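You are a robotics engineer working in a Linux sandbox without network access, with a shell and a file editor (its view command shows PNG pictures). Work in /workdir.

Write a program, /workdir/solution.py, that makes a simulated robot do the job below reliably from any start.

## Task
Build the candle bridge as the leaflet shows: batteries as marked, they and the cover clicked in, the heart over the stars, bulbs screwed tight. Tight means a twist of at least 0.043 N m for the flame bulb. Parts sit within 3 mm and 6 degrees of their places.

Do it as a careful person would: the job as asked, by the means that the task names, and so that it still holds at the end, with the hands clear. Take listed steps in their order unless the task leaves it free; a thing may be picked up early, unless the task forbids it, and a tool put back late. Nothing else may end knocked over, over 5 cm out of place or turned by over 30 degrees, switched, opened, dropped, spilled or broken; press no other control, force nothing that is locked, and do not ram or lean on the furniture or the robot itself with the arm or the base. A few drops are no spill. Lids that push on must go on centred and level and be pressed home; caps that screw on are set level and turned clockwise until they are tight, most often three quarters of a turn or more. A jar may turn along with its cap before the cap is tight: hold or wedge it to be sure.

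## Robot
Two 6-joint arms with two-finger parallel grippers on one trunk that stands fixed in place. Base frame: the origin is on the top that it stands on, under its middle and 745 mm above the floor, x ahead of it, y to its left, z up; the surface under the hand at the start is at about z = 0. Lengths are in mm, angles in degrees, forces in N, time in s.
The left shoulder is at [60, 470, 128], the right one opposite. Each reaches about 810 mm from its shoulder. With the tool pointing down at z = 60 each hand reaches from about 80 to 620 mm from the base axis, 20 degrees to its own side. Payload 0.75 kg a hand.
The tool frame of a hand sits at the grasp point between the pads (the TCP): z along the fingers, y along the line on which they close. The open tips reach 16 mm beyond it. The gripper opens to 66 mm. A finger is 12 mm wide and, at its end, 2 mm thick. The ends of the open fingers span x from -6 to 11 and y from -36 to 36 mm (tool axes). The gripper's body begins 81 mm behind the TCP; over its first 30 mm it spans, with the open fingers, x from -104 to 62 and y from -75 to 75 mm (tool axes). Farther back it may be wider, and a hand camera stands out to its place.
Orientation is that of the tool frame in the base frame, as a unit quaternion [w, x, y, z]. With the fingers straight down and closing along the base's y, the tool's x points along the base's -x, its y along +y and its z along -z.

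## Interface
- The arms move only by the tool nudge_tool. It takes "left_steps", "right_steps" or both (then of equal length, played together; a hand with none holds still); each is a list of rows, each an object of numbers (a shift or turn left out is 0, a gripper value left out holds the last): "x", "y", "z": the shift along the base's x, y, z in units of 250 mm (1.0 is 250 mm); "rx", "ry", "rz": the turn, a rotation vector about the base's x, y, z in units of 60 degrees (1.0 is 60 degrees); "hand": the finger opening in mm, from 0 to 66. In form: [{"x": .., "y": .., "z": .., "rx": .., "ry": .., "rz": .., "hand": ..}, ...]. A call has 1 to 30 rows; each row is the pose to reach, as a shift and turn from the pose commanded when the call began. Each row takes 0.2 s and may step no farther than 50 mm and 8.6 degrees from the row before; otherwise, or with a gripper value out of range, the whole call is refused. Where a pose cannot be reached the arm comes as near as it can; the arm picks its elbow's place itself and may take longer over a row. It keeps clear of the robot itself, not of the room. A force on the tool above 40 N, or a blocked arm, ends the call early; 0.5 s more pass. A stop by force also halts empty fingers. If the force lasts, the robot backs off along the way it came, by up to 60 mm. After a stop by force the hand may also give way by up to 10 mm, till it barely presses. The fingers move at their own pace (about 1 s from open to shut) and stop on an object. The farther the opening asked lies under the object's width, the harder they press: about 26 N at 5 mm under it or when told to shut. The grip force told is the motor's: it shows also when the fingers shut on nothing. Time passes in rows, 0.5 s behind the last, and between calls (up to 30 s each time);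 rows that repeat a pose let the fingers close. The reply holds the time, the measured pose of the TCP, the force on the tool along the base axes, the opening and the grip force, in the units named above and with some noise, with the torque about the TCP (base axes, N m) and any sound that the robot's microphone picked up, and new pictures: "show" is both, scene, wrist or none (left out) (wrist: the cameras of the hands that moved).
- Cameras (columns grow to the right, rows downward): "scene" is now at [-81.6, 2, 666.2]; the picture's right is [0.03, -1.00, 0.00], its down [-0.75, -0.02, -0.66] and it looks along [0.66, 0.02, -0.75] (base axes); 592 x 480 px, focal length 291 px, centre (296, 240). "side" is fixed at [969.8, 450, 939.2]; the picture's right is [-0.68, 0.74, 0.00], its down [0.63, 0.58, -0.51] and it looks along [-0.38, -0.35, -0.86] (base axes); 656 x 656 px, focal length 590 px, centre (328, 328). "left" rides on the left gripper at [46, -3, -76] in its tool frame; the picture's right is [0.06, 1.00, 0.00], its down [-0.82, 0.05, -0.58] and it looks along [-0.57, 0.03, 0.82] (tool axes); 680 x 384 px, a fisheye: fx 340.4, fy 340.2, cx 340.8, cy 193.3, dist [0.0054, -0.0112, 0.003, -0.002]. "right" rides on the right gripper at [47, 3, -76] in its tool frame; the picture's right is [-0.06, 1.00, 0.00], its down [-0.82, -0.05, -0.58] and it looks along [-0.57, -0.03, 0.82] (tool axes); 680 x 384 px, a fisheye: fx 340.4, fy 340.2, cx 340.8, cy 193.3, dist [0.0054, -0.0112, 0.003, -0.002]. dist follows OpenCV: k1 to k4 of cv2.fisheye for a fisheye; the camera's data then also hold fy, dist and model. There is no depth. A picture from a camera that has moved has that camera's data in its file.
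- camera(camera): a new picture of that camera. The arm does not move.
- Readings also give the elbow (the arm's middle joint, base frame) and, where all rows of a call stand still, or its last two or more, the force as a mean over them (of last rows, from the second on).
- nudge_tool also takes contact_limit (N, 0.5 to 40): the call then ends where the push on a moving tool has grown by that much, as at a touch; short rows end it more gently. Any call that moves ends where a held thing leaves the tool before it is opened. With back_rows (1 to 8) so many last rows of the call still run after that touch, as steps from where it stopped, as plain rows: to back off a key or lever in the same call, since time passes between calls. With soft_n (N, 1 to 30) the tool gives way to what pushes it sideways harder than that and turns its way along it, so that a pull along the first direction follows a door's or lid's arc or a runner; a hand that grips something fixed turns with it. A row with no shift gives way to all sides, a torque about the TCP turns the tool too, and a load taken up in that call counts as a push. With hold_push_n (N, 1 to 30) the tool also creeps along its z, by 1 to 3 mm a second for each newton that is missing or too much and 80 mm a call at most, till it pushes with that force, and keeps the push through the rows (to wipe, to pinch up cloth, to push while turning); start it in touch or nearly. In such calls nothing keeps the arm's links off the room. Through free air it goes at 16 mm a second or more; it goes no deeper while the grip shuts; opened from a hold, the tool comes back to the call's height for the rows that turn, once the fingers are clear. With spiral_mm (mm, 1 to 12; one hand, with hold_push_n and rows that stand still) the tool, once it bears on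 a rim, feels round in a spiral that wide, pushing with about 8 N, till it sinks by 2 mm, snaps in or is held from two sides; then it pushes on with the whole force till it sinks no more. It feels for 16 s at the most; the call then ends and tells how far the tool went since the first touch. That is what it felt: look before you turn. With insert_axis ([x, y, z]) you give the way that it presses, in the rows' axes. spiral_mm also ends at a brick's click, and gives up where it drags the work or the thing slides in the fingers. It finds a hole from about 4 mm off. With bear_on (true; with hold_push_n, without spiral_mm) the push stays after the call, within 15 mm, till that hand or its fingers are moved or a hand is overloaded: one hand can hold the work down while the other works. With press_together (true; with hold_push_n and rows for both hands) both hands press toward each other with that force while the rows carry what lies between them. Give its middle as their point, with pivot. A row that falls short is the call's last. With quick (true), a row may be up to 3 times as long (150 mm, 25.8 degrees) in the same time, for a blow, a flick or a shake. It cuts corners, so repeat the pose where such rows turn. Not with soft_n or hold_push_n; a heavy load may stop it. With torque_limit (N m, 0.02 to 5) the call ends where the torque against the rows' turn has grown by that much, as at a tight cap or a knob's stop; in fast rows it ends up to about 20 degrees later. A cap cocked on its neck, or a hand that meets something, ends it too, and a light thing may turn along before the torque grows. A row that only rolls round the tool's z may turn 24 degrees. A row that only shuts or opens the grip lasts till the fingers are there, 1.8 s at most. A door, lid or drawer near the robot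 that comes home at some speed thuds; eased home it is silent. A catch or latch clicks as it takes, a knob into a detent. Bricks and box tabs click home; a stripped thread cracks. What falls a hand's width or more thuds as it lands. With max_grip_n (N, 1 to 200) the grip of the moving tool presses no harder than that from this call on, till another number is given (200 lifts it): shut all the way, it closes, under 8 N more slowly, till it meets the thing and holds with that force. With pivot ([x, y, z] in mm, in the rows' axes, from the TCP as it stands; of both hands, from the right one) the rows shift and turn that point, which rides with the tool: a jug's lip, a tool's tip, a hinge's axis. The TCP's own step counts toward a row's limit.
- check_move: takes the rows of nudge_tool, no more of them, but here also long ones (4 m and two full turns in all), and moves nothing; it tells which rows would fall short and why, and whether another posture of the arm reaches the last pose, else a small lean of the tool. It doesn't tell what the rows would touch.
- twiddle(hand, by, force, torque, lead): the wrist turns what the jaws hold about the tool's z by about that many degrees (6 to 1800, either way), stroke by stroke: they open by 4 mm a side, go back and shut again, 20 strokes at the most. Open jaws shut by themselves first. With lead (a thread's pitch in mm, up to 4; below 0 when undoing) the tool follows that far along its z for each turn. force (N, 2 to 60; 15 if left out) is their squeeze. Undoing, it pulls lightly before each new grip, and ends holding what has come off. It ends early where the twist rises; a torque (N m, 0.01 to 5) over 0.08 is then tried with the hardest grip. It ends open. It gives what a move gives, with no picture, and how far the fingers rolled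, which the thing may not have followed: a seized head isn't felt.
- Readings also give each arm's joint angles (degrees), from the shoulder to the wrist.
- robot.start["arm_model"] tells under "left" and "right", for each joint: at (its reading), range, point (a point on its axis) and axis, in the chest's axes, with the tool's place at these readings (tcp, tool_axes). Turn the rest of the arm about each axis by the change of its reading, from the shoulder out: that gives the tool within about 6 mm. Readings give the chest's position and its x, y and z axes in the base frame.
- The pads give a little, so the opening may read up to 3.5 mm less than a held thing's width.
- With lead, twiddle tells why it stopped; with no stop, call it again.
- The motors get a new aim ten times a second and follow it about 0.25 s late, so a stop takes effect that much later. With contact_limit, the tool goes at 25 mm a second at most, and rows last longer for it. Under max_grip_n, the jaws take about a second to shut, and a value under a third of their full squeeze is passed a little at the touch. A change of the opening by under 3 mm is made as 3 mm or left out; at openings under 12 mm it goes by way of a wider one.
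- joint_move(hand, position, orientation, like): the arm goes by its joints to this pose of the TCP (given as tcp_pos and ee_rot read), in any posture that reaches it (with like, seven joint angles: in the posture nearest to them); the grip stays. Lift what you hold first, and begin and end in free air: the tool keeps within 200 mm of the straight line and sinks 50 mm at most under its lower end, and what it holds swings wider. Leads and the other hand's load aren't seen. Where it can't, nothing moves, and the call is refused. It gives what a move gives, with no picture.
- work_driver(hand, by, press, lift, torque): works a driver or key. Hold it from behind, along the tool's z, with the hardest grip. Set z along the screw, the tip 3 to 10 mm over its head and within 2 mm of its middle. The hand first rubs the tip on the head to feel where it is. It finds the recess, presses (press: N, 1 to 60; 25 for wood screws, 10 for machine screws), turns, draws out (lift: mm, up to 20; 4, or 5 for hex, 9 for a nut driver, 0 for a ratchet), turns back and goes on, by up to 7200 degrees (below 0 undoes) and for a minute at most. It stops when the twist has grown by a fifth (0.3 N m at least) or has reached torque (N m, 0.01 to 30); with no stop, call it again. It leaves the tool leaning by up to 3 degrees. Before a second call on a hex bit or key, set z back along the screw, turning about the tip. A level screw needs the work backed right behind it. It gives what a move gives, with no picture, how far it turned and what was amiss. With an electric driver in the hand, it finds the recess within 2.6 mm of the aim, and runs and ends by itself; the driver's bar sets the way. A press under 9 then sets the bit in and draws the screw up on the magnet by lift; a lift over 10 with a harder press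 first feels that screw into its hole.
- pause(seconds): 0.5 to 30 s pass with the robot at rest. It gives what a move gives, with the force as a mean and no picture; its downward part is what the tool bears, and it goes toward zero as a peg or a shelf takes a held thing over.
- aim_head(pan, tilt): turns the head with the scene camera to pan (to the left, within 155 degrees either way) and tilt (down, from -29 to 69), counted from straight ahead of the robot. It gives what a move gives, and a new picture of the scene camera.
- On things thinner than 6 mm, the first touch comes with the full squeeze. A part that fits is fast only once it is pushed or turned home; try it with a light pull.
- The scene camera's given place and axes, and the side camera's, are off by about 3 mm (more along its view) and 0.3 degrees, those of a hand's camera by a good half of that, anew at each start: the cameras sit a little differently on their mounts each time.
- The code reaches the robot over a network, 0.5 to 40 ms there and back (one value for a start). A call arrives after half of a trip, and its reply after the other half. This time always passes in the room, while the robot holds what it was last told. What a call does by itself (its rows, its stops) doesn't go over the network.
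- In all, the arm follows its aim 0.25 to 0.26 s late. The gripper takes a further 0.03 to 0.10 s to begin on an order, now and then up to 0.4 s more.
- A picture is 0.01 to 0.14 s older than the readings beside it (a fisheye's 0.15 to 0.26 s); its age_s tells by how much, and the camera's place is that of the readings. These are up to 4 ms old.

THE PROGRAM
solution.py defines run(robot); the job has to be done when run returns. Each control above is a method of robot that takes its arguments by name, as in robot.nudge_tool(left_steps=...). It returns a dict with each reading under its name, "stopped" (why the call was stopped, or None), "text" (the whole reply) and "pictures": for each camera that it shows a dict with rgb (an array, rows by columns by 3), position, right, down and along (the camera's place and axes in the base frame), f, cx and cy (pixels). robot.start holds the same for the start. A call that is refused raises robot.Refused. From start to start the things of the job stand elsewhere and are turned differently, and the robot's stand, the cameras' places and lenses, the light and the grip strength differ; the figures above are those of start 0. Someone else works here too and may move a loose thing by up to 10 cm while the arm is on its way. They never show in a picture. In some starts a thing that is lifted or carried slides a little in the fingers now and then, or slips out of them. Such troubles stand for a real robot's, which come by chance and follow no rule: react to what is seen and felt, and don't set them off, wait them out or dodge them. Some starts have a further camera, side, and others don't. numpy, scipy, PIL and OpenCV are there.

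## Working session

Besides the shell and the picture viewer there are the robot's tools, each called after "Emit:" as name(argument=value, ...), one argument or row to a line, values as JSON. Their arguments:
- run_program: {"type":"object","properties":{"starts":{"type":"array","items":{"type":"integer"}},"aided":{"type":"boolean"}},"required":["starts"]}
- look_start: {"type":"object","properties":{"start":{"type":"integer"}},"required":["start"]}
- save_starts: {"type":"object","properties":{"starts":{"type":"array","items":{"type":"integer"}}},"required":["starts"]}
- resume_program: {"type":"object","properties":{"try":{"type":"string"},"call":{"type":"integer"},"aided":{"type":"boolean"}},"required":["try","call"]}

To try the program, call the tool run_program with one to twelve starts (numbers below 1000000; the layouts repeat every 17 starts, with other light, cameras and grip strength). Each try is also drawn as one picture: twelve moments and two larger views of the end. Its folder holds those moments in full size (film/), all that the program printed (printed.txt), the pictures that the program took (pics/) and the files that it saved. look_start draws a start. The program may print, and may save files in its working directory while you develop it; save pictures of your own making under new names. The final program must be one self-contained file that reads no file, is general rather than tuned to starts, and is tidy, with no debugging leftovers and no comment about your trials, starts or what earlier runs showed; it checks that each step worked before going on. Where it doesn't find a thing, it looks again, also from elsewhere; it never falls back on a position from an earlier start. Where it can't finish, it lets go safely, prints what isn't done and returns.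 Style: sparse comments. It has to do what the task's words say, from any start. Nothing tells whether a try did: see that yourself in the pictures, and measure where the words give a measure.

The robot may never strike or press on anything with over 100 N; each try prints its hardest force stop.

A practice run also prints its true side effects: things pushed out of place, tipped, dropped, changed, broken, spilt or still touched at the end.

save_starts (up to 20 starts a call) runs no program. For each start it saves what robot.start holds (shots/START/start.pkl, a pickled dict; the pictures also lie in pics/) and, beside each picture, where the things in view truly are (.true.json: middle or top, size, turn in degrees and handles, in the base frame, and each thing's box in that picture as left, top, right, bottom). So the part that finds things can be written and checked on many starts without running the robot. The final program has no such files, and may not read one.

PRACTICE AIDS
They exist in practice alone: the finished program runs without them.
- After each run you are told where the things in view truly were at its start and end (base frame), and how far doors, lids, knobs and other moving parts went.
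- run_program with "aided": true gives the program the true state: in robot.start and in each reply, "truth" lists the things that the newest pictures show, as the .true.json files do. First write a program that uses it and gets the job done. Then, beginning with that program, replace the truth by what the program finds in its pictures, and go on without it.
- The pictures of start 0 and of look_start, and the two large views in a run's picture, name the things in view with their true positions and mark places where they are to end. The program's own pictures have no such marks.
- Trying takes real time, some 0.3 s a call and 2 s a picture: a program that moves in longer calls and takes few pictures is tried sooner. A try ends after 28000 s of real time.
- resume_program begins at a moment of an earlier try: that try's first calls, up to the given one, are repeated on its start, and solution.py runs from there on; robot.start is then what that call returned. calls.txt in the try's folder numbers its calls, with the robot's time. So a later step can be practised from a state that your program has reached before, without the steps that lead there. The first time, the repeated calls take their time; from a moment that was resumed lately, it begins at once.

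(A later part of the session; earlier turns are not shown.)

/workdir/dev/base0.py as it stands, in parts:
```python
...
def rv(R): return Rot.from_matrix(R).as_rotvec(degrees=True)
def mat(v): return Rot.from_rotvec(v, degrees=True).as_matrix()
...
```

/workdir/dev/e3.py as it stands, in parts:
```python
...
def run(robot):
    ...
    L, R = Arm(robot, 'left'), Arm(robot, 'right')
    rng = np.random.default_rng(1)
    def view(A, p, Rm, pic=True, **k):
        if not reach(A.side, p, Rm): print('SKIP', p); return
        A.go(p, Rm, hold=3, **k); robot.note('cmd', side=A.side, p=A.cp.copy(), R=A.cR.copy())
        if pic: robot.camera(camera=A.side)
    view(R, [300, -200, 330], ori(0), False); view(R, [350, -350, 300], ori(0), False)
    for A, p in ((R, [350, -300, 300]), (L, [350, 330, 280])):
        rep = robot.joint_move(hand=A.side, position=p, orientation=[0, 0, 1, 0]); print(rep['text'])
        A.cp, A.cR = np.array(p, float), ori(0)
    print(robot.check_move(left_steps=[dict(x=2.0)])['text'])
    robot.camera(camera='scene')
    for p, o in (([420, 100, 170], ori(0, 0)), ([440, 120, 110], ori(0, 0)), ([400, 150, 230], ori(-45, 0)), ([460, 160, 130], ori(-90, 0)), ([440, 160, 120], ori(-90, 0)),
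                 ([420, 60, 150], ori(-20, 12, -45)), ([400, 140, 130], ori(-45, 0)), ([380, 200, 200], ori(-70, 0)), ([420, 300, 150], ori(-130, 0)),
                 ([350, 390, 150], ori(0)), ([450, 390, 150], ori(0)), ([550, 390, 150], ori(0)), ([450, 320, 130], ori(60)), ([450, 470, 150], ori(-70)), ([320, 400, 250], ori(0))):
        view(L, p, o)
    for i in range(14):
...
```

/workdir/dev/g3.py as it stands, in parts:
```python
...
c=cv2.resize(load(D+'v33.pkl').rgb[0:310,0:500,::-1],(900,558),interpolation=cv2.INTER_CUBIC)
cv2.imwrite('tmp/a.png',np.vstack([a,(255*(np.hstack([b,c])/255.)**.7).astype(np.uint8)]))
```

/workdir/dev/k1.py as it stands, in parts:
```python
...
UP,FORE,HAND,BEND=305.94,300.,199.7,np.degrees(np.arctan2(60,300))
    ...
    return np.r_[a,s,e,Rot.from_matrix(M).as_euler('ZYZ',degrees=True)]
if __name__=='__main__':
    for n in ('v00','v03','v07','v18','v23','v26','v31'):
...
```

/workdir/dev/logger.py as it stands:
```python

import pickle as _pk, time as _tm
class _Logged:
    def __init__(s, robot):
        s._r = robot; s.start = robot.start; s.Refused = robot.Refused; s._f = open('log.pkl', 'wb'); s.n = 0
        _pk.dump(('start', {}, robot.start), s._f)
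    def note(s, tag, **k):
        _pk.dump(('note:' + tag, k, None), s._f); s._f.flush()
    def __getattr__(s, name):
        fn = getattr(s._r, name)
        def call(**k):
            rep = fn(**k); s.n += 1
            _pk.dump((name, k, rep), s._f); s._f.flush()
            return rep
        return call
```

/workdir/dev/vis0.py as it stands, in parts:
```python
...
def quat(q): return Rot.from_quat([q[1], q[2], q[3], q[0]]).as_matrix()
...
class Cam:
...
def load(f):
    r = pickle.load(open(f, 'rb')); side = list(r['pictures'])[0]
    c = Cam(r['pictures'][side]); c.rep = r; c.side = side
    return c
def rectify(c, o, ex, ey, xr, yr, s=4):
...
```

Emit:
run_program(
  starts=[2,3,15],
  aided=true,
)

```text
start 2: the program ran to its end; ended at 177 s after 117 calls; force stops 1, the hardest at 53 N; side effects: none; picture: runs/005_start2/film.png
truly, at the start (base frame, mm): candle plinth middle [479.0, 62.0, 21.0], turned 93.0 degrees; stepped arch middle [478.0, -337.0, 101.0], turned -180.0 degrees; drip ring middle [598.0, 320.0, 10.0], turned 90.0 degrees; candle sleeve middle [598.0, 395.0, 37.0], turned 90.0 degrees; drip ring middle [534.0, 320.0, 10.0], turned 90.0 degrees; candle sleeve middle [534.0, 395.0, 37.0], turned 90.0 degrees; drip ring middle [470.0, 320.0, 10.0], turned 90.0 degrees; candle sleeve middle [470.0, 395.0, 37.0], turned 90.0 degrees; drip ring middle [406.0, 320.0, 10.0], turned 90.0 degrees; candle sleeve middle [406.0, 395.0, 37.0], turned 90.0 degrees; drip ring middle [342.0, 320.0, 10.0], turned 90.0 degrees; candle sleeve middle [342.0, 395.0, 37.0], turned 90.0 degrees; blue battery middle [594.0, -177.0, 17.0], turned 90.0 degrees; blue battery middle [524.0, -177.0, 17.0], turned 90.0 degrees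; blue battery middle [454.0, -177.0, 17.0], turned 90.0 degrees; battery cover middle [478.0, -260.0, 15.0], turned -180.0 degrees
truly, at the end (base frame, mm): candle plinth middle [479.0, 62.0, 21.0], turned 93.0 degrees; stepped arch middle [478.0, -337.0, 101.0], turned -180.0 degrees; drip ring middle [598.0, 320.0, 10.0], turned 90.0 degrees; candle sleeve middle [598.0, 395.0, 37.0], turned 90.0 degrees; drip ring middle [534.0, 320.0, 10.0], turned 90.0 degrees; candle sleeve middle [534.0, 395.0, 37.0], turned 90.0 degrees; drip ring middle [470.0, 320.0, 10.0], turned 90.0 degrees; candle sleeve middle [470.0, 395.0, 37.0], turned 90.0 degrees; drip ring middle [406.0, 320.0, 10.0], turned 90.0 degrees; candle sleeve middle [406.0, 395.0, 37.0], turned 90.0 degrees; drip ring middle [342.0, 320.0, 10.0], turned 90.0 degrees; candle sleeve middle [342.0, 395.0, 37.0], turned 90.0 degrees; blue battery middle [594.0, -177.0, 17.0], turned 90.0 degrees; blue battery middle [524.0, -177.0, 17.0], turned 90.0 degrees; blue battery middle [454.0, -177.0, 17.0], turned 90.0 degrees; battery cover middle [478.0, -260.0, 15.0], turned -180.0 degrees
 [ 0.2 -0.3 -7.4] o 0.0 q [ 43.3  13.2   0.  104.4   0.   63.3  -1.7] None
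left cmd [345. 200.  -9.] err [ 1.6 -0.3 65.4] [-0.7 -0.7  0.1] f [ 1.6 -0.6  4.5] o 0.0 q [ 43.3  14.    0.  105.8   0.   59.3  -1.7] None
t: 170.1
left_tcp_pos: [347.1, 199.1, 16.6]
left_ee_rot: [0.011, 0.382, 0.924, -0.005]
left_wrist_force: [-3.0, 4.0, 22.6]
left_mean force: [-2.46, 2.05, 16.96]
left_torque: [0.32, 0.35, 0.03]
left_opening: 0.0
left_gripper_force: 0.2
left_joint angles: [43.3, 18.0, 0.0, 108.6, 0.0, 52.1, -1.7]
left_elbow: [168.0, 367.9, 395.2]
right_tcp_pos: [353.4, -326.2, 292.7]
right_ee_rot: [-0.01, 0.002, 1.0, -0.003]
right_wrist_force: [0.2, 0.7, 1.0]
right_mean force: [0.62, 0.52, 0.59]
right_torque: [-0.06, 0.04, -0.01]
right_opening: 66.0
right_gripper_force: 0.0
right_joint angles: [26.0, -4.3, 0.0, 82.7, 0.3, 102.8, 26.2]
right_elbow: [93.0, -453.9, 432.0]
left joints allow a turn about the tool's z of: [170.0, -170.0]
chest position: [0.0, -0.1, 127.9]
chest axes: [[1.0, 0.0, 0.0003], [0.0, 1.0, 0.0002], [-0.0003, -0.0002, 1.0]]
head pan, tilt: [4.5, 41.0]
stops so far: 1, the hardest at 53 N
t: 171.6
left_tcp_pos: [347.1, 199.1, 16.6]
left_ee_rot: [0.011, 0.382, 0.924, -0.005]
left_wrist_force: [-4.4, 4.6, 22.4]
left_mean force: [-4.57, 3.75, 22.19]
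left_torque: [0.32, 0.37, 0.03]
left_opening: 0.0
left_gripper_force: 0.1
left_joint angles: [43.3, 17.9, 0.0, 108.6, 0.0, 52.1, -1.7]
left_elbow: [168.0, 367.9, 395.2]
right_tcp_pos: [353.4, -326.2, 292.7]
right_ee_rot: [-0.01, 0.002, 1.0, -0.003]
right_wrist_force: [-1.1, 0.3, 0.9]
right_mean force: [0.16, 0.39, 0.72]
right_torque: [-0.04, 0.01, 0.0]
right_opening: 66.0
right_gripper_force: 0.1
right_joint angles: [25.9, -4.3, 0.0, 82.7, 0.3, 102.8, 26.2]
right_elbow: [93.0, -453.9, 432.0]
chest position: [0.0, -0.1, 127.9]
chest axes: [[1.0, 0.0, 0.0002], [0.0, 1.0, 0.0002], [-0.0002, -0.0002, 1.0]]
head pan, tilt: [4.5, 41.0]
stops so far: 1, the hardest at 53 N
left cmd [345. 200.   6.] err [-0.7  1.7 11. ] [-0.2 -0.2  0.1] f [-2.5  2.5 -1.1] o 0.0 q [ 43.3  17.9   0.  108.6   0.   53.4  -1.7] None
left cmd [345. 200.  21.] err [-3.  4.  5.] [0.6 0.5 0.1] f [ 0.8 -1.3 -6.3] o 0.0 q [ 43.3  17.    0.  107.9   0.   56.   -1.7] None
left cmd [345. 200.  36.] err [-1.9  2.9  5. ] [0.6 0.6 0.1] f [ 1.  -0.4 -7.6] o 0.0 q [ 43.3  15.8   0.  106.5   0.   58.7  -1.7] None
left cmd [345. 200.  51.] err [-1.7  2.8  5.7] [0.6 0.6 0.1] f [ 0.4  1.  -6.8] o 0.0 q [ 43.3  14.3   0.  105.3   0.   61.4  -1.7] None

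start 3: the program ran to its end; ended at 179 s after 117 calls; force stops 1, the hardest at 48 N; side effects: none; picture: runs/005_start3/film.png
truly, at the start (base frame, mm): candle plinth middle [484.0, 70.0, 21.0], turned 92.0 degrees; stepped arch middle [477.0, -339.0, 101.0], turned -178.0 degrees; drip ring middle [613.0, 328.0, 10.0], turned 91.0 degrees; candle sleeve middle [611.0, 403.0, 37.0], turned 91.0 degrees; drip ring middle [549.0, 327.0, 10.0], turned 91.0 degrees; candle sleeve middle [547.0, 402.0, 37.0], turned 91.0 degrees; drip ring middle [485.0, 326.0, 10.0], turned 91.0 degrees; candle sleeve middle [483.0, 400.0, 37.0], turned 91.0 degrees; drip ring middle [421.0, 324.0, 10.0], turned 91.0 degrees; candle sleeve middle [419.0, 399.0, 37.0], turned 91.0 degrees; drip ring middle [357.0, 323.0, 10.0], turned 91.0 degrees; candle sleeve middle [355.0, 398.0, 37.0], turned 91.0 degrees; blue battery middle [587.0, -174.0, 17.0], turned 92.0 degrees; blue battery middle [517.0, -177.0, 17.0], turned 92.0 degrees; blue battery middle [447.0, -180.0, 17.0], turned 92.0 degrees; battery cover middle [474.0, -262.0, 15.0], turned -178.0 degrees
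truly, at the end (base frame, mm): candle plinth middle [484.0, 70.0, 21.0], turned 92.0 degrees; stepped arch middle [477.0, -339.0, 101.0], turned -178.0 degrees; drip ring middle [613.0, 328.0, 10.0], turned 91.0 degrees; candle sleeve middle [611.0, 403.0, 37.0], turned 91.0 degrees; drip ring middle [549.0, 327.0, 10.0], turned 91.0 degrees; candle sleeve middle [547.0, 402.0, 37.0], turned 91.0 degrees; drip ring middle [485.0, 326.0, 10.0], turned 91.0 degrees; candle sleeve middle [483.0, 400.0, 37.0], turned 91.0 degrees; drip ring middle [421.0, 324.0, 10.0], turned 91.0 degrees; candle sleeve middle [419.0, 399.0, 37.0], turned 91.0 degrees; drip ring middle [357.0, 323.0, 10.0], turned 91.0 degrees; candle sleeve middle [355.0, 398.0, 37.0], turned 91.0 degrees; blue battery middle [587.0, -174.0, 17.0], turned 92.0 degrees; blue battery middle [517.0, -177.0, 17.0], turned 92.0 degrees; blue battery middle [447.0, -180.0, 17.0], turned 92.0 degrees; battery cover middle [474.0, -262.0, 15.0], turned -178.0 degrees
  -7.1] o 0.0 q [ 43.7  13.5   0.  103.9  -0.3  63.6  -1.1] None
left cmd [345. 200.  -9.] err [ 1.1 -2.7 64.4] [-0.4 -0.6  0.1] f [ 1.9 -0.5  4.5] o 0.0 q [ 43.7  14.4   0.  105.3  -0.3  59.6  -1.1] None
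t: 172.0
left_tcp_pos: [346.8, 196.4, 15.7]
left_ee_rot: [0.01, 0.382, 0.924, -0.002]
left_wrist_force: [-4.1, 4.2, 22.3]
left_mean force: [-2.06, 1.84, 17.08]
left_torque: [0.35, 0.37, 0.04]
left_opening: 0.0
left_gripper_force: 0.0
left_joint angles: [43.7, 18.4, 0.0, 108.1, -0.3, 52.3, -1.1]
left_elbow: [169.0, 365.1, 394.0]
right_tcp_pos: [350.2, -329.1, 290.8]
right_ee_rot: [-0.01, 0.001, 1.0, -0.004]
right_wrist_force: [0.2, 0.4, 0.6]
right_mean force: [0.8, 0.52, 0.91]
right_torque: [-0.08, 0.06, -0.02]
right_opening: 66.0
right_gripper_force: 0.1
right_joint angles: [25.8, -5.1, 0.0, 83.9, 0.1, 102.5, 25.9]
right_elbow: [89.0, -456.3, 431.9]
left joints allow a turn about the tool's z of: [170.0, -170.0]
chest position: [0.2, -0.1, 128.0]
chest axes: [[1.0, 0.0, 0.0003], [0.0, 1.0, 0.0002], [-0.0003, -0.0002, 1.0]]
head pan, tilt: [2.3, 37.4]
stops so far: 1, the hardest at 48 N
t: 173.5
left_tcp_pos: [346.8, 196.4, 15.7]
left_ee_rot: [0.01, 0.382, 0.924, -0.002]
left_wrist_force: [-4.6, 3.7, 21.9]
left_mean force: [-4.2, 3.53, 22.46]
left_torque: [0.36, 0.38, 0.05]
left_opening: 0.0
left_gripper_force: 0.0
left_joint angles: [43.7, 18.4, 0.0, 108.1, -0.3, 52.3, -1.1]
left_elbow: [169.0, 365.1, 394.0]
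right_tcp_pos: [350.2, -329.1, 290.8]
right_ee_rot: [-0.01, 0.001, 1.0, -0.004]
right_wrist_force: [1.0, 0.7, 0.2]
right_mean force: [0.58, 0.51, 0.74]
right_torque: [-0.1, 0.07, -0.02]
right_opening: 66.0
right_gripper_force: 0.0
right_joint angles: [25.8, -5.1, 0.0, 83.9, 0.1, 102.5, 25.9]
right_elbow: [89.0, -456.3, 431.9]
chest position: [0.2, -0.1, 128.0]
chest axes: [[1.0, 0.0, 0.0002], [0.0, 1.0, 0.0002], [-0.0002, -0.0002, 1.0]]
head pan, tilt: [2.3, 37.4]
stops so far: 1, the hardest at 48 N
left cmd [345. 200.   6.] err [-1.1 -0.5  9.8] [ 0.2 -0.1  0.1] f [-2.7  2.5 -2.7] o 0.0 q [ 43.7  18.4   0.  108.1  -0.3  53.7  -1.1] None
left cmd [345. 200.  21.] err [-3.   1.4  4.8] [ 0.8  0.5 -0. ] f [ 0.9 -1.8 -7.8] o 0.0 q [ 43.7  17.4   0.  107.4  -0.3  56.2  -1.1] None
left cmd [345. 200.  36.] err [-2.3  0.6  4.7] [ 0.9  0.6 -0. ] f [-0.8 -0.5 -8. ] o 0.0 q [ 43.7  16.    0.  106.1  -0.3  59.   -1.2] None
left cmd [345. 200.  51.] err [-2.1  0.6  4.2] [ 0.8  0.5 -0. ] f [-0.9 -0.8 -7.2] o 0.0 q [ 43.7  14.7   0.  104.9  -0.3  61.5  -1.2] None

start 15: the program ran to its end; ended at 178 s after 117 calls; force stops 1, the hardest at 54 N; side effects: none; picture: runs/005_start15/film.png
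truly, at the start (base frame, mm): candle plinth middle [484.0, 75.0, 21.0], turned 85.0 degrees; stepped arch middle [475.0, -346.0, 101.0], turned 180.0 degrees; drip ring middle [598.0, 320.0, 10.0], turned 90.0 degrees; candle sleeve middle [598.0, 395.0, 37.0], turned 90.0 degrees; drip ring middle [534.0, 320.0, 10.0], turned 90.0 degrees; candle sleeve middle [534.0, 395.0, 37.0], turned 90.0 degrees; drip ring middle [470.0, 320.0, 10.0], turned 90.0 degrees; candle sleeve middle [470.0, 395.0, 37.0], turned 90.0 degrees; drip ring middle [406.0, 320.0, 10.0], turned 90.0 degrees; candle sleeve middle [406.0, 395.0, 37.0], turned 90.0 degrees; drip ring middle [342.0, 320.0, 10.0], turned 90.0 degrees; candle sleeve middle [342.0, 395.0, 37.0], turned 90.0 degrees; blue battery middle [592.0, -187.0, 17.0], turned 90.0 degrees; blue battery middle [522.0, -186.0, 17.0], turned 90.0 degrees; blue battery middle [452.0, -186.0, 17.0], turned 90.0 degrees; battery cover middle [475.0, -269.0, 15.0], turned 180.0 degrees
truly, at the end (base frame, mm): candle plinth middle [484.0, 75.0, 21.0], turned 85.0 degrees; stepped arch middle [475.0, -346.0, 101.0], turned 180.0 degrees; drip ring middle [598.0, 320.0, 10.0], turned 90.0 degrees; candle sleeve middle [598.0, 395.0, 37.0], turned 90.0 degrees; drip ring middle [534.0, 320.0, 10.0], turned 90.0 degrees; candle sleeve middle [534.0, 395.0, 37.0], turned 90.0 degrees; drip ring middle [470.0, 320.0, 10.0], turned 90.0 degrees; candle sleeve middle [470.0, 395.0, 37.0], turned 90.0 degrees; drip ring middle [406.0, 320.0, 10.0], turned 90.0 degrees; candle sleeve middle [406.0, 395.0, 37.0], turned 90.0 degrees; drip ring middle [342.0, 320.0, 10.0], turned 90.0 degrees; candle sleeve middle [342.0, 395.0,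 37.0], turned 90.0 degrees; blue battery middle [592.0, -187.0, 17.0], turned 90.0 degrees; blue battery middle [522.0, -186.0, 17.0], turned 90.0 degrees; blue battery middle [452.0, -186.0, 17.0], turned 90.0 degrees; battery cover middle [475.0, -269.0, 15.0], turned 180.0 degrees
-1.6 -7.1] o 0.0 q [ 43.5  13.6   0.  104.3  -0.1  63.5  -1.7] None
left cmd [345. 200.  -9.] err [-0.3 -0.1 60.3] [-0.2 -0.4 -0.2] f [ 1.6 -1.9  2.6] o 0.0 q [ 43.5  14.5   0.  106.1  -0.1  59.1  -1.7] None
t: 170.8
left_tcp_pos: [345.8, 199.9, 14.9]
left_ee_rot: [0.008, 0.384, 0.923, -0.002]
left_wrist_force: [-5.6, 3.8, 20.9]
left_mean force: [-3.37, 2.45, 16.8]
left_torque: [0.21, 0.21, 0.01]
left_opening: 0.0
left_gripper_force: 0.0
left_joint angles: [43.5, 18.1, 0.0, 108.7, -0.1, 52.3, -1.7]
left_elbow: [168.9, 367.1, 394.8]
right_tcp_pos: [351.5, -327.2, 291.5]
right_ee_rot: [-0.01, 0.0, 1.0, -0.004]
right_wrist_force: [0.8, 0.3, -0.8]
right_mean force: [0.79, 0.38, 0.84]
right_torque: [-0.04, 0.14, 0.0]
right_opening: 66.0
right_gripper_force: 0.1
right_joint angles: [26.0, -4.6, 0.0, 83.2, 0.1, 102.8, 26.0]
right_elbow: [92.0, -455.2, 432.0]
left joints allow a turn about the tool's z of: [170.0, -170.0]
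chest position: [0.1, -0.2, 128.1]
chest axes: [[1.0, 0.0, 0.0002], [0.0, 1.0, 0.0002], [-0.0002, -0.0002, 1.0]]
head pan, tilt: [2.0, 37.4]
stops so far: 1, the hardest at 54 N
t: 172.3
left_tcp_pos: [345.8, 199.9, 14.9]
left_ee_rot: [0.008, 0.384, 0.923, -0.002]
left_wrist_force: [-5.7, 4.2, 21.3]
left_mean force: [-5.61, 4.14, 20.42]
left_torque: [0.26, 0.24, 0.02]
left_opening: 0.0
left_gripper_force: 0.1
left_joint angles: [43.5, 18.1, 0.0, 108.7, -0.1, 52.3, -1.7]
left_elbow: [168.9, 367.1, 394.8]
right_tcp_pos: [351.5, -327.2, 291.5]
right_ee_rot: [-0.01, 0.0, 1.0, -0.004]
right_wrist_force: [0.7, 0.1, 0.4]
right_mean force: [0.53, 0.24, 0.58]
right_torque: [0.01, 0.07, 0.03]
right_opening: 66.0
right_gripper_force: 0.1
right_joint angles: [26.0, -4.6, 0.0, 83.2, 0.1, 102.8, 26.0]
right_elbow: [92.0, -455.2, 432.0]
chest position: [0.1, -0.2, 128.1]
chest axes: [[1.0, 0.0, 0.0002], [0.0, 1.0, 0.0002], [-0.0002, -0.0002, 1.0]]
head pan, tilt: [2.0, 37.4]
stops so far: 1, the hardest at 54 N
left cmd [345. 200.   6.] err [-2.3  2.3 10.2] [ 0.3  0.2 -0.2] f [-4.5  2.8 -2.6] o 0.0 q [ 43.5  18.1   0.  108.5  -0.1  53.9  -1.7] None
left cmd [345. 200.  21.] err [-3.6  3.4  5.5] [ 0.8  0.8 -0.2] f [ 0.5 -0.1 -7.4] o 0.0 q [ 43.5  17.1   0.  107.7  -0.1  56.3  -1.7] None
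left cmd [345. 200.  36.] err [-3.9  3.2  4.3] [ 0.8  0.8 -0.2] f [ 0.4 -0.6 -6.3] o 0.0 q [ 43.5  15.7   0.  106.7  -0.1  58.8  -1.8] None
left cmd [345. 200.  51.] err [-3.2  3.   4.8] [ 0.8  0.8 -0.2] f [ 0.2 -1.  -6.3] o 0.0 q [ 43.5  14.3   0.  105.5  -0.1  61.4  -1.8] None
```

```bash
cd /workdir; cat > dev/lg.py <<'E'
import pickle
def readlog(d):
    out=[]
    with open(d+'/log.pkl','rb') as f:
        while True:
            try: out.append(pickle.load(f))
            except Exception: return out
E
python3 - <<'E'
import sys; sys.path.insert(0,'dev')
from lg import *; from k1 import *
L=readlog('runs/005_start2')
for n,k,r in L:
    if n=='check_move': print(r['text'])
    if n=='nudge_tool' and ('contact_limit' in k): print(len(k['left_steps']),r.keys(),r['stopped'],[l for l in r['text'].split('\n') if not l.startswith(('right','chest'))])
for n,k,r in L[-18:]:
    if r and 't' in r: print(n,r['t'],r['left_tcp_pos'],r['left_wrist_force'],r['left_torque'],r['stopped'], len(k.get('left_steps',[])), k.get('left_steps',[{}])[-1].get('z',0)*250)
def jac(q):
    p,R=fk(q,np.zeros(3)); J=np.zeros((6,6))
    for j in range(6):
        d=np.zeros(6); d[j]=1e-3; p2,R2=fk(q+d,np.zeros(3)); J[:3,j]=(p2-p)/1e-3; J[3:,j]=rv(R2@R.T)/1e-3
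    return J
import matplotlib
E
```

```text
left hand would fall short: row 1 (row 1: joint 5 at its end (1 is at the shoulder); short by 316.0 mm and 0.0 degrees; no clear posture reaches the last pose from here)
14 dict_keys(['stopped', 'text', 't', 'left_tcp_pos', 'left_ee_rot', 'left_wrist_force', 'left_torque', 'left_opening', 'left_gripper_force', 'left_joint angles', 'left_elbow', 'right_tcp_pos', 'right_ee_rot', 'right_wrist_force', 'right_torque', 'right_opening', 'right_gripper_force', 'right_joint angles', 'right_elbow', "left joints allow a turn about the tool's z of", 'chest position', 'chest axes', 'head pan, tilt', 'stopped in row 9 (left hand)', 'truth', 'pictures']) stopped in row 9 (left hand): the force on the tool changed by as much as was asked; the commanded pose now lies on the row's line, as far along as the tool got ['t: 152.9', 'left_tcp_pos: [344.3, 201.1, 16.8]', 'left_ee_rot: [-0.003, 0.383, 0.924, 0.002]', 'left_wrist_force: [0.3, -0.5, -0.2]', 'left_torque: [-0.22, -0.2, -0.03]', 'left_opening: 0.0', 'left_gripper_force: 25.0', 'left_joint angles: [43.4, 18.3, 0.0, 108.0, -0.1, 54.1, -1.6]', 'left_elbow: [170.2, 366.1, 394.0]', "left joints allow a turn about the tool's z of: [170.0, -170.0]", 'head pan, tilt: [4.5, 41.0]', "stopped in row 9 (left hand): the force on the tool changed by as much as was asked; the commanded pose now lies on the row's line, as far along as the tool got"]
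nudge_tool 152.9 [344.3, 201.1, 16.8] [0.3, -0.5, -0.2] [-0.22, -0.2, -0.03] stopped in row 9 (left hand): the force on the tool changed by as much as was asked; the commanded pose now lies on the row's line, as far along as the tool got 14 -70.0
nudge_tool 154.2 [344.2, 201.2, 16.7] [0.4, 0.0, 16.7] [0.3, 0.34, -0.02] None 4 -8.0
nudge_tool 155.5 [344.2, 201.3, 16.5] [-8.9, 8.5, 30.2] [0.19, 0.15, 0.0] None 4 -8.0
nudge_tool 156.4 [345.0, 201.8, 17.1] [-0.7, 0.7, 0.2] [0.07, -0.02, -0.02] stopped in row 2 (left hand): the force on the tool passed its limit at 53 N (the readings are from after the stop); the commanded pose is now the measured one 4 -8.0
nudge_tool 157.8 [342.2, 204.6, 18.1] [1.2, -1.3, -6.4] [-0.18, -0.09, 0.01] None 4 10.0
nudge_tool 159.1 [342.1, 204.3, 27.4] [0.2, 0.0, -7.5] [-0.21, -0.13, 0.03] None 4 10.0
nudge_tool 160.3 [342.9, 203.6, 37.2] [0.5, -1.1, -7.5] [-0.27, -0.18, 0.08] None 4 10.0
nudge_tool 161.7 [343.1, 202.9, 47.1] [-0.3, -1.2, -7.3] [-0.23, -0.19, 0.06] None 4 10.0
nudge_tool 163.0 [343.0, 202.7, 57.4] [0.4, 0.3, -7.6] [-0.26, -0.19, -0.02] None 4 10.0
nudge_tool 164.3 [343.0, 202.8, 67.7] [0.2, -0.3, -7.4] [-0.26, -0.15, 0.03] None 4 10.0
nudge_tool 165.6 [346.6, 199.7, 56.4] [1.6, -0.6, 4.5] [0.2, 0.27, 0.0] None 4 -25.0
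nudge_tool 170.1 [347.1, 199.1, 16.6] [-3.0, 4.0, 22.6] [0.32, 0.35, 0.03] None 20 0
pause 171.6 [347.1, 199.1, 16.6] [-4.4, 4.6, 22.4] [0.32, 0.37, 0.03] None 0 0
nudge_tool 172.9 [344.3, 201.7, 17.0] [-2.5, 2.5, -1.1] [-0.25, -0.19, 0.03] None 4 15.0
nudge_tool 174.2 [342.0, 204.0, 26.0] [0.8, -1.3, -6.3] [-0.2, -0.16, 0.02] None 4 15.0
nudge_tool 175.5 [343.1, 202.9, 41.0] [1.0, -0.4, -7.6] [-0.23, -0.21, 0.01] None 4 15.0
nudge_tool 176.8 [343.3, 202.8, 56.7] [0.4, 1.0, -6.8] [-0.26, -0.18, 0.01] None 4 15.0Traceback (most recent call last):
  File "<stdin>", line 14, in <module>
ModuleNotFoundError: No module named 'matplotlib'
```

```bash
cd /workdir; cat > dev/k2.py <<'E'
import sys; sys.path.insert(0,'dev')
from lg import *; from k1 import *
def jac(q):
    p,R=fk(q,np.zeros(3)); J=np.zeros((6,6))
    for j in range(6):
        d=np.zeros(6); d[j]=1e-3; p2,R2=fk(q+d,np.zeros(3)); J[:3,j]=(p2-p)/1e-3; J[3:,j]=rv(R2@R.T)/1e-3
    return J
def qread(r,side):
    q=np.array(r[side+'_joint angles'])[[0,1,3,4,5,6]]
    return q*[-1,1,1,-1,1,-1] if side=='left' else q
def plot(series,name,W=320,H=260):
    ims=[]
    for title,x,y,col in series:
        im=np.full((H,W,3),255,np.uint8); x0,x1,y0,y1=x.min(),x.max(),y.min(),y.max()
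        X=lambda v:int(30+(v-x0)/(x1-x0+1e-9)*(W-40)); Y=lambda v:int(H-25-(v-y0)/(y1-y0+1e-9)*(H-45))
        cv2.line(im,(X(x0),Y(0)),(X(x1),Y(0)),(200,200,200)); cv2.line(im,(X(0),Y(y0)),(X(0),Y(y1)),(200,200,200))
        for a,b,c in zip(x,y,col): cv2.circle(im,(X(a),Y(b)),2,[(255,0,0),(0,0,255),(0,160,0),(0,0,0),(200,0,200),(0,180,200)][int(c)%6],-1)
        cv2.putText(im,'%s x[%.2f,%.2f] y[%.2f,%.2f]'%(title,x0,x1,y0,y1),(2,12),0,.38,(0,0,0)); cv2.rectangle(im,(0,0),(W-1,H-1),0); ims.append(im)
    while len(ims)%6: ims.append(ims[0]*0)
    cv2.imwrite(name,np.vstack([np.hstack(ims[i:i+6]) for i in range(0,len(ims),6)]))
if __name__=='__main__':
    rows=[]
    for k_,d in enumerate(('005_start2','005_start3','005_start15')):
        L=readlog('runs/'+d); seen=False; last={}; prevc={}
        for n,k,r in L:
            if n=='joint_move': seen=True
            if n=='nudge_tool': rep=r; rowsk=k
            if n=='note:cmd' and seen:
                s=k['side']; sh=np.array([60,470 if s=='left' else -470,128.])
                qc=ik(k['p'],k['R'],sh); q=qread(rep,s); J=jac(q)
                st=rowsk[s+'_steps']; a=st[-5] if len(st)>4 else {x:0 for x in st[0]}; b=st[-1]
                p0=k['p']+250*np.array([a[x]-b[x] for x in 'xyz']); R0=mat(60*np.array([a[x] for x in('rx','ry','rz')]))@mat(60*np.array([b[x] for x in('rx','ry','rz')])).T@k['R']
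                v=qc-ik(p0,R0,sh)
                tau=-(J[:3].T@np.array(rep[s+'_mean force'])*57.3/1000+J[3:].T@np.array(rep[s+'_torque']))
                rows.append((k_,s=='left',qc,q,tau,v))
    K=np.array([r[0] for r in rows]);S=np.array([r[1] for r in rows]);QC,Q,T,V=[np.array([r[i] for r in rows]) for i in (2,3,4,5)]
    lag=QC-Q
    ser=[('lag~tau %d'%j,T[:,j],lag[:,j],K) for j in range(6)]+[('lag~v %d'%j,np.clip(V[:,j],-3,3),lag[:,j],K) for j in range(6)]
    r2=UP*np.sin(np.radians(Q[:,1]+BEND)); r3=FORE*np.sin(np.radians(Q[:,1]+Q[:,2]))
    ser+=[('lag1~r',r2+.5*r3,lag[:,1],V[:,1]>0),('lag2~r3',r3,lag[:,2],V[:,2]>0),('tau1~r',r2+.5*r3,T[:,1],V[:,1]>0),('tau2~r3',r3,T[:,2],V[:,2]>0),('lag4',Q[:,1]+Q[:,2]+Q[:,4],lag[:,4],V[:,4]>0),('lag3',Q[:,3],lag[:,3],V[:,3]>0)]
    plot(ser,'tmp/a.png'); pickle.dump((K,S,QC,Q,T,V),open('tmp/lag.pkl','wb'))
E
python3 dev/k2.py
```

```text
(no output)
```

View /workdir/tmp/a.png

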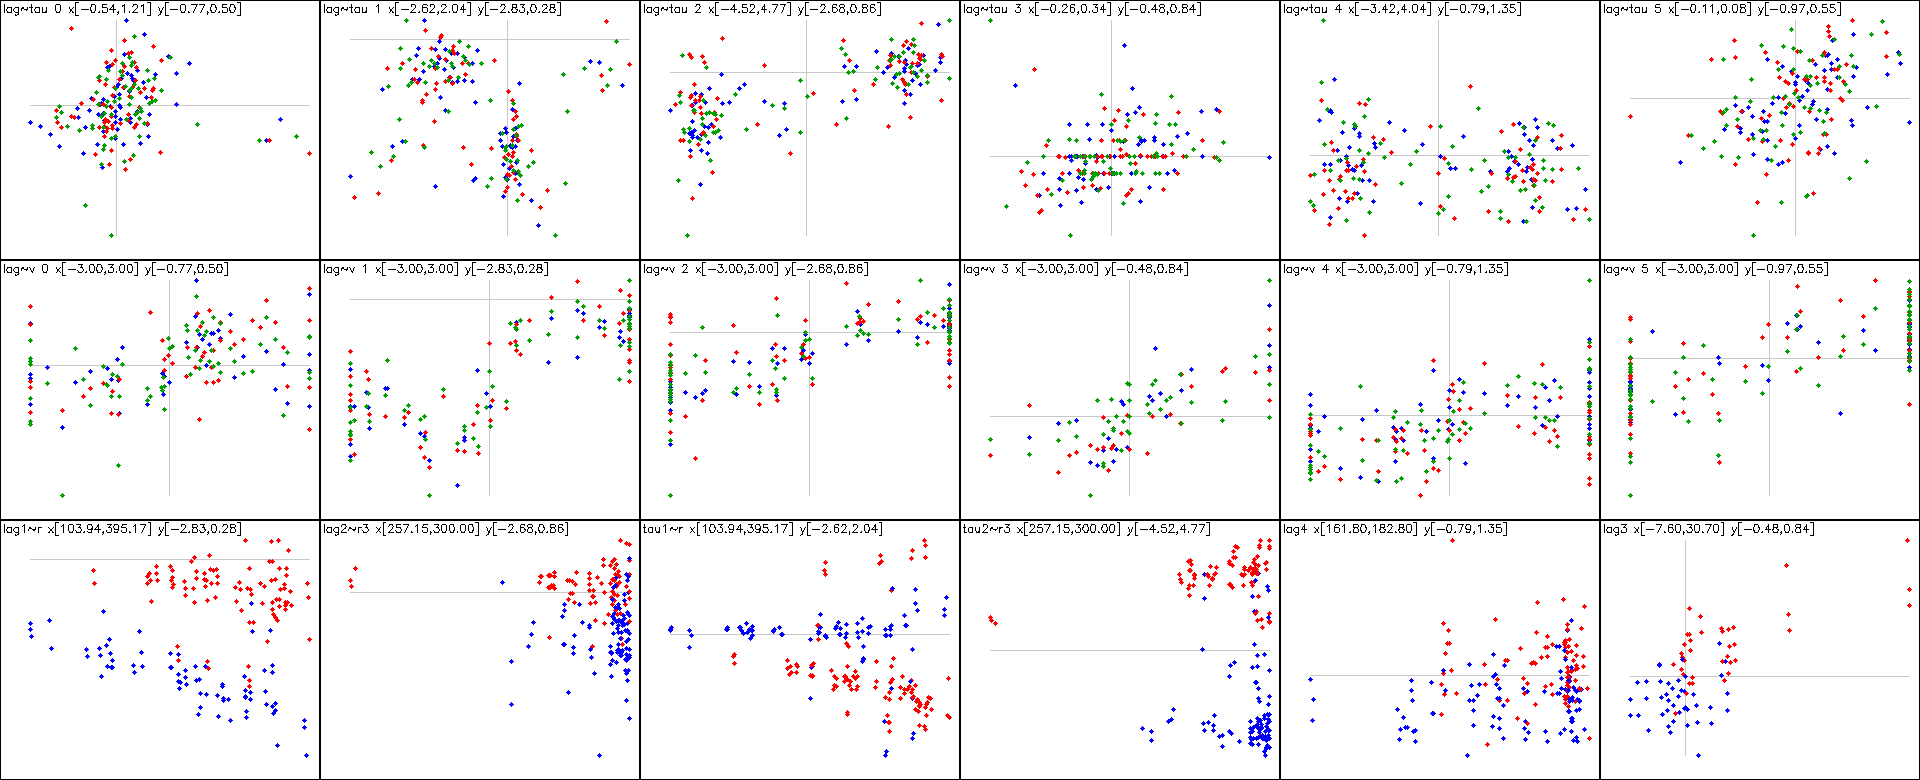

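```bash
cd /workdir; python3 - <<'E'
import sys; sys.path.insert(0,'dev')
from k2 import *
K,S,QC,Q,T,V=pickle.load(open('tmp/lag.pkl','rb'))
n=(K==0).sum()
np.set_printoptions(precision=1,suppress=True,linewidth=220,sign=' ',floatmode='fixed')
prev=None
for i in range(0,32):
    print(QC[i].round(0).astype(int),'d',(QC[i]-QC[i-1]).round(0).astype(int),'|',QC[i]-Q[i],QC[i+n]-Q[i+n],QC[i+2*n]-Q[i+2*n])
E
```

```text
[-46  34  51   0  95 -46] d [ -2  19 -55   0  36 -47] | [-0.1 -0.7 -0.6  0.2  0.4 -0.3] [-0.2 -0.4 -0.5  0.1 -0.1 -0.4] [-0.1 -0.6 -0.6 -0.1 -0.0 -0.3]
[-43  34  62   0  84 -43] d [  3   0  11   0 -11   3] | [ 0.1 -0.7  0.1  0.2 -0.1  0.2] [ 0.2 -0.4 -0.3  0.1 -0.0  0.1] [-0.0 -0.7  0.3 -0.1 -0.5  0.2]
[-43  23  58   0  99   2] d [ -1 -12  -4   0  15  44] | [-0.1 -2.0 -0.5 -0.0 -0.1  0.2] [ 0.0 -2.3  0.1 -0.0 -0.6  0.4] [-0.3 -1.7 -1.0 -0.1  0.5  0.0]
[-38  31  63   0  85  52] d [  5   9   5   0 -14  50] | [ 0.1 -0.8 -0.4  0.0 -0.6  0.1] [ 0.3  0.3 -0.9  0.0  0.3  0.3] [ 0.0 -0.0 -0.8 -0.1  0.3  0.2]
[-39  28  71   0  81  51] d [-1 -3  7  0 -4 -1] | [-0.0 -2.1  0.2  0.0 -0.5 -0.1] [-0.1 -1.6 -0.5  0.0 -0.1 -0.1] [-0.0 -1.9 -0.2 -0.1 -0.1  0.1]
[-49  31  61   1  76 -29] d [-10   3  -9   1  -5 -80] | [-0.0 -0.3 -1.0  0.2 -0.0 -0.3] [-0.1 -0.8 -0.3  0.3 -0.5 -0.5] [-0.1 -0.3 -0.9 -0.0 -0.1 -0.2]
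[-44  24  75   0  81   1] d [ 5 -6 14 -1  5 30] | [ 0.2 -1.9  0.0  0.1  0.1  0.2] [ 0.3 -1.9 -0.1  0.0  0.2  0.1] [-0.0 -2.0 -0.1  0.2  0.3  0.2]
[-40  12  80   0  88  30] d [  4 -13   5   0   7  29] | [ 0.1 -1.5 -0.2  0.0  0.2  0.1] [ 0.1 -2.2  0.8  0.0 -0.2  0.1] [ 0.2 -1.7  0.1 -0.1 -0.0  0.1]
[-25   9  94   0  77 105] d [ 15  -3  13   0 -11  75] | [ 0.2 -1.5 -0.0 -0.1 -0.1  0.3] [ 0.2 -1.5  0.2 -0.2 -0.2  0.3] [ 0.1 -1.3 -0.0 -0.1 -0.0  0.2]
[-15  -9 115   0  74 -15] d [  10  -18   21    0   -4 -120] | [ 0.2 -1.4  0.3  0.0 -0.1 -0.2] [ 0.1 -1.4  0.2 -0.1 -0.1 -0.1] [ 0.2 -1.3  0.3  0.0 -0.3 -0.4]
[-12   9  94   0  77 -12] d [  4  18 -21   0   4   4] | [ 0.2 -0.3 -0.9  0.0  0.1  0.1] [-0.1 -0.2 -1.0 -0.1  0.2  0.0] [ 0.0 -0.4 -0.7  0.0 -0.0 -0.2]
[-9 29 64  0 88 -9] d [  2  20 -30   0  10   2] | [ 0.2 -0.4 -0.8  0.0 -0.0  0.2] [ 0.2 -1.2  0.3 -0.1 -0.2  0.3] [ 0.0 -0.4 -1.1  0.0  0.3 -0.1]
[-21  13  91   0  75 -81] d [-12 -15  28   0 -12 -72] | [-0.0 -1.9  0.3 -0.0 -0.2 -0.2] [-0.1 -2.1  0.3 -0.0 -0.1 -0.0] [-0.2 -1.7  0.1 -0.0 -0.3 -0.7]
[  0   7  96   0  77  70] d [ 21  -6   4   0   2 151] | [ 0.3 -1.4 -0.3 -0.1  0.4  0.2] [ 0.2 -1.6 -0.2 -0.2  0.1  0.2] [ 0.1 -1.6 -0.4 -0.1 -0.1  0.3]
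[-15 -17 104   0  93 -15] d [-15 -24   8   0  16 -85] | [-0.4 -1.3 -0.0 -0.0 -0.0 -0.5] [-0.3 -0.9  0.2 -0.0 -0.2 -0.5] [-0.8 -0.9 -0.0  0.1 -0.3 -1.0]
[-11   4 103  -2  69 -27] d [  4  21  -1  -2 -24 -12] | [ 0.3 -0.3 -0.5 -0.3 -0.5  0.2] [-0.0 -0.3 -0.9 -0.2 -0.2 -0.3] [ 0.1 -0.2 -0.7 -0.1 -0.6 -0.3]
[-24  13  83   0  74  24] d [-13   9 -20   2   5  51] | [ 0.0 -0.3 -1.0 -0.2  0.2  0.2] [-0.1  0.0 -1.4 -0.1  0.5  0.1] [-0.1 -0.2 -0.7 -0.1  0.0  0.5]
[-18   2 103  -1  74   1] d [  7 -12  20   0  -1 -23] | [ 0.1 -1.3  0.1 -0.1 -0.1 -0.1] [ 0.4 -1.0 -0.7 -0.1  0.3  0.1] [ 0.3 -1.5  0.3 -0.1 -0.2 -0.1]
[-36   5  90   5  82  -6] d [-19   3 -13   6   8  -7] | [ 0.0 -0.2 -1.2  0.3  0.1  0.1] [ 0.2 -0.3 -0.7  0.3 -0.3  0.1] [ 0.0 -0.1 -1.0 -0.0  0.1  0.0]
[-17  18  77   1  84  14] d [ 20  13 -14  -4   2  20] | [-0.0 -0.2 -1.0 -0.3  0.2  0.3] [-0.1 -0.3 -0.5 -0.2 -0.1  0.2] [ 0.2 -0.4 -1.0 -0.5  0.4  0.4]
[-36  14  80   6  82 -41] d [-20  -3   3   5  -3 -55] | [-0.1 -1.5 -0.2  0.3 -0.5 -0.2] [-0.3 -1.6 -0.2  0.2 -0.2 -0.4] [ 0.0 -1.5 -0.6  0.1 -0.1 -0.3]
[-31  -5 108   6  71  13] d [  5 -19  28  -1 -10  54] | [ 0.2 -1.6  0.2  0.1 -0.1 -0.0] [ 0.1 -1.2 -0.1 -0.1 -0.2 -0.0] [ 0.3 -1.4  0.2 -0.2 -0.6  0.5]
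[-31  12  79   3  84 -17] d [  0  17 -29  -2  12 -30] | [ 0.0 -0.6 -0.4 -0.2 -0.2 -0.2] [ 0.0 -0.4 -0.7 -0.2 -0.0 -0.1] [ 0.1 -0.0 -1.5 -0.3  0.6 -0.3]
[-19  -5 103   1  79 -24] d [ 12 -17  25  -2  -4  -7] | [ 0.4 -1.5  0.1 -0.0 -0.2 -0.0] [-0.4 -1.5  0.4 -0.0 -0.7 -0.7] [-0.1 -1.6  0.5 -0.1 -0.6 -0.4]
[-38   3  91   1  75 -49] d [-19   8 -13   0  -4 -25] | [-0.1 -0.6 -0.5  0.4 -0.4 -0.2] [-0.4 -0.2 -1.0  0.2 -0.4 -0.4] [-0.4 -0.3 -1.0  0.2 -0.1 -0.7]
[-37   8  89  -3  74 -37] d [ 1  5 -2 -4 -2 12] | [ 0.2 -0.4 -0.9 -0.1 -0.1 -0.0] [-0.3 -0.1 -1.2  0.1 -0.1 -0.3] [-0.0 -0.3 -1.0 -0.2  0.1 -0.0]
[-23  -1  97   0  83 -41] d [14 -9  8  3  9 -4] | [ 0.1 -1.5 -0.1  0.1  0.3 -0.2] [ 0.3 -1.6  0.5  0.0  0.2 -0.1] [ 0.2 -1.5 -0.0  0.1  0.3 -0.2]
[-26  17  77   6  80  22] d [ -3  18 -20   6  -2  62] | [-0.2 -0.2 -1.0  0.1 -0.4  0.2] [-0.1 -0.6 -0.5  0.0 -0.5  0.1] [-0.1 -0.6 -0.7  0.0 -0.2  0.4]
[-9  9 86 -8 79 25] d [ 17  -7   9 -14  -2   3] | [-0.2 -1.8 -0.1 -0.1  0.2 -0.4] [ 0.5 -1.7  0.2 -0.2 -0.2  0.4] [-0.0 -1.6 -0.2 -0.1  0.2  0.0]
[-32  -7 104   0  84 -32] d [-23 -17  17   8   5 -57] | [ 0.0 -1.3  0.0  0.0  0.3 -0.1] [-0.1 -1.7  0.5  0.1 -0.1 -0.3] [-0.2 -1.4  0.2  0.1 -0.0 -0.3]
[-35 -20 125   0  74 -35] d [ -3 -12  22   0  -9  -3] | [-0.1 -1.0  0.1 -0.1 -0.2  0.0] [-0.3 -1.1  0.3  0.1 -0.6 -0.4] [-0.6 -0.9  0.1  0.0 -0.4 -0.7]
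[-32  -8  95   0  93 -32] d [  3  12 -31   0  19   3] | [ 0.5 -0.2 -1.1 -0.1  0.3  0.3] [ 0.1 -0.4 -0.8 -0.0  0.0 -0.1] [ 0.4 -0.4 -0.4 -0.0 -0.3  0.2]
```

```bash
cd /workdir
python3 - <<'E'
import sys; sys.path.insert(0,'dev')
from k2 import *
L=readlog('runs/005_start3'); pics=[]
for n,k,r in L:
    if n=='nudge_tool': rep=r
    if n=='camera': pics.append((k['camera'],r,rep))
ims=[]
for (s,r,rep),ax in zip(pics[-4:-1],(0,1,1)):
    c=Cam(r['pictures'][s]); p,R=np.array(rep['left_tcp_pos']),quat(rep['left_ee_rot'])
    ims.append(rectify(c,p,R[:,ax],-R[:,2],(-130,130),(-40,160),2.5))
c2=[(255*(r['pictures'][s]['rgb'][:,:,::-1]/255.)**.6).astype(np.uint8) for s,r,_ in pics[-4:-1]]
cv2.imwrite('tmp/a.png',np.vstack([np.hstack(ims),np.hstack([cv2.resize(i,(650,367)) for i in c2])]))
E
```

```text
(no output)
```

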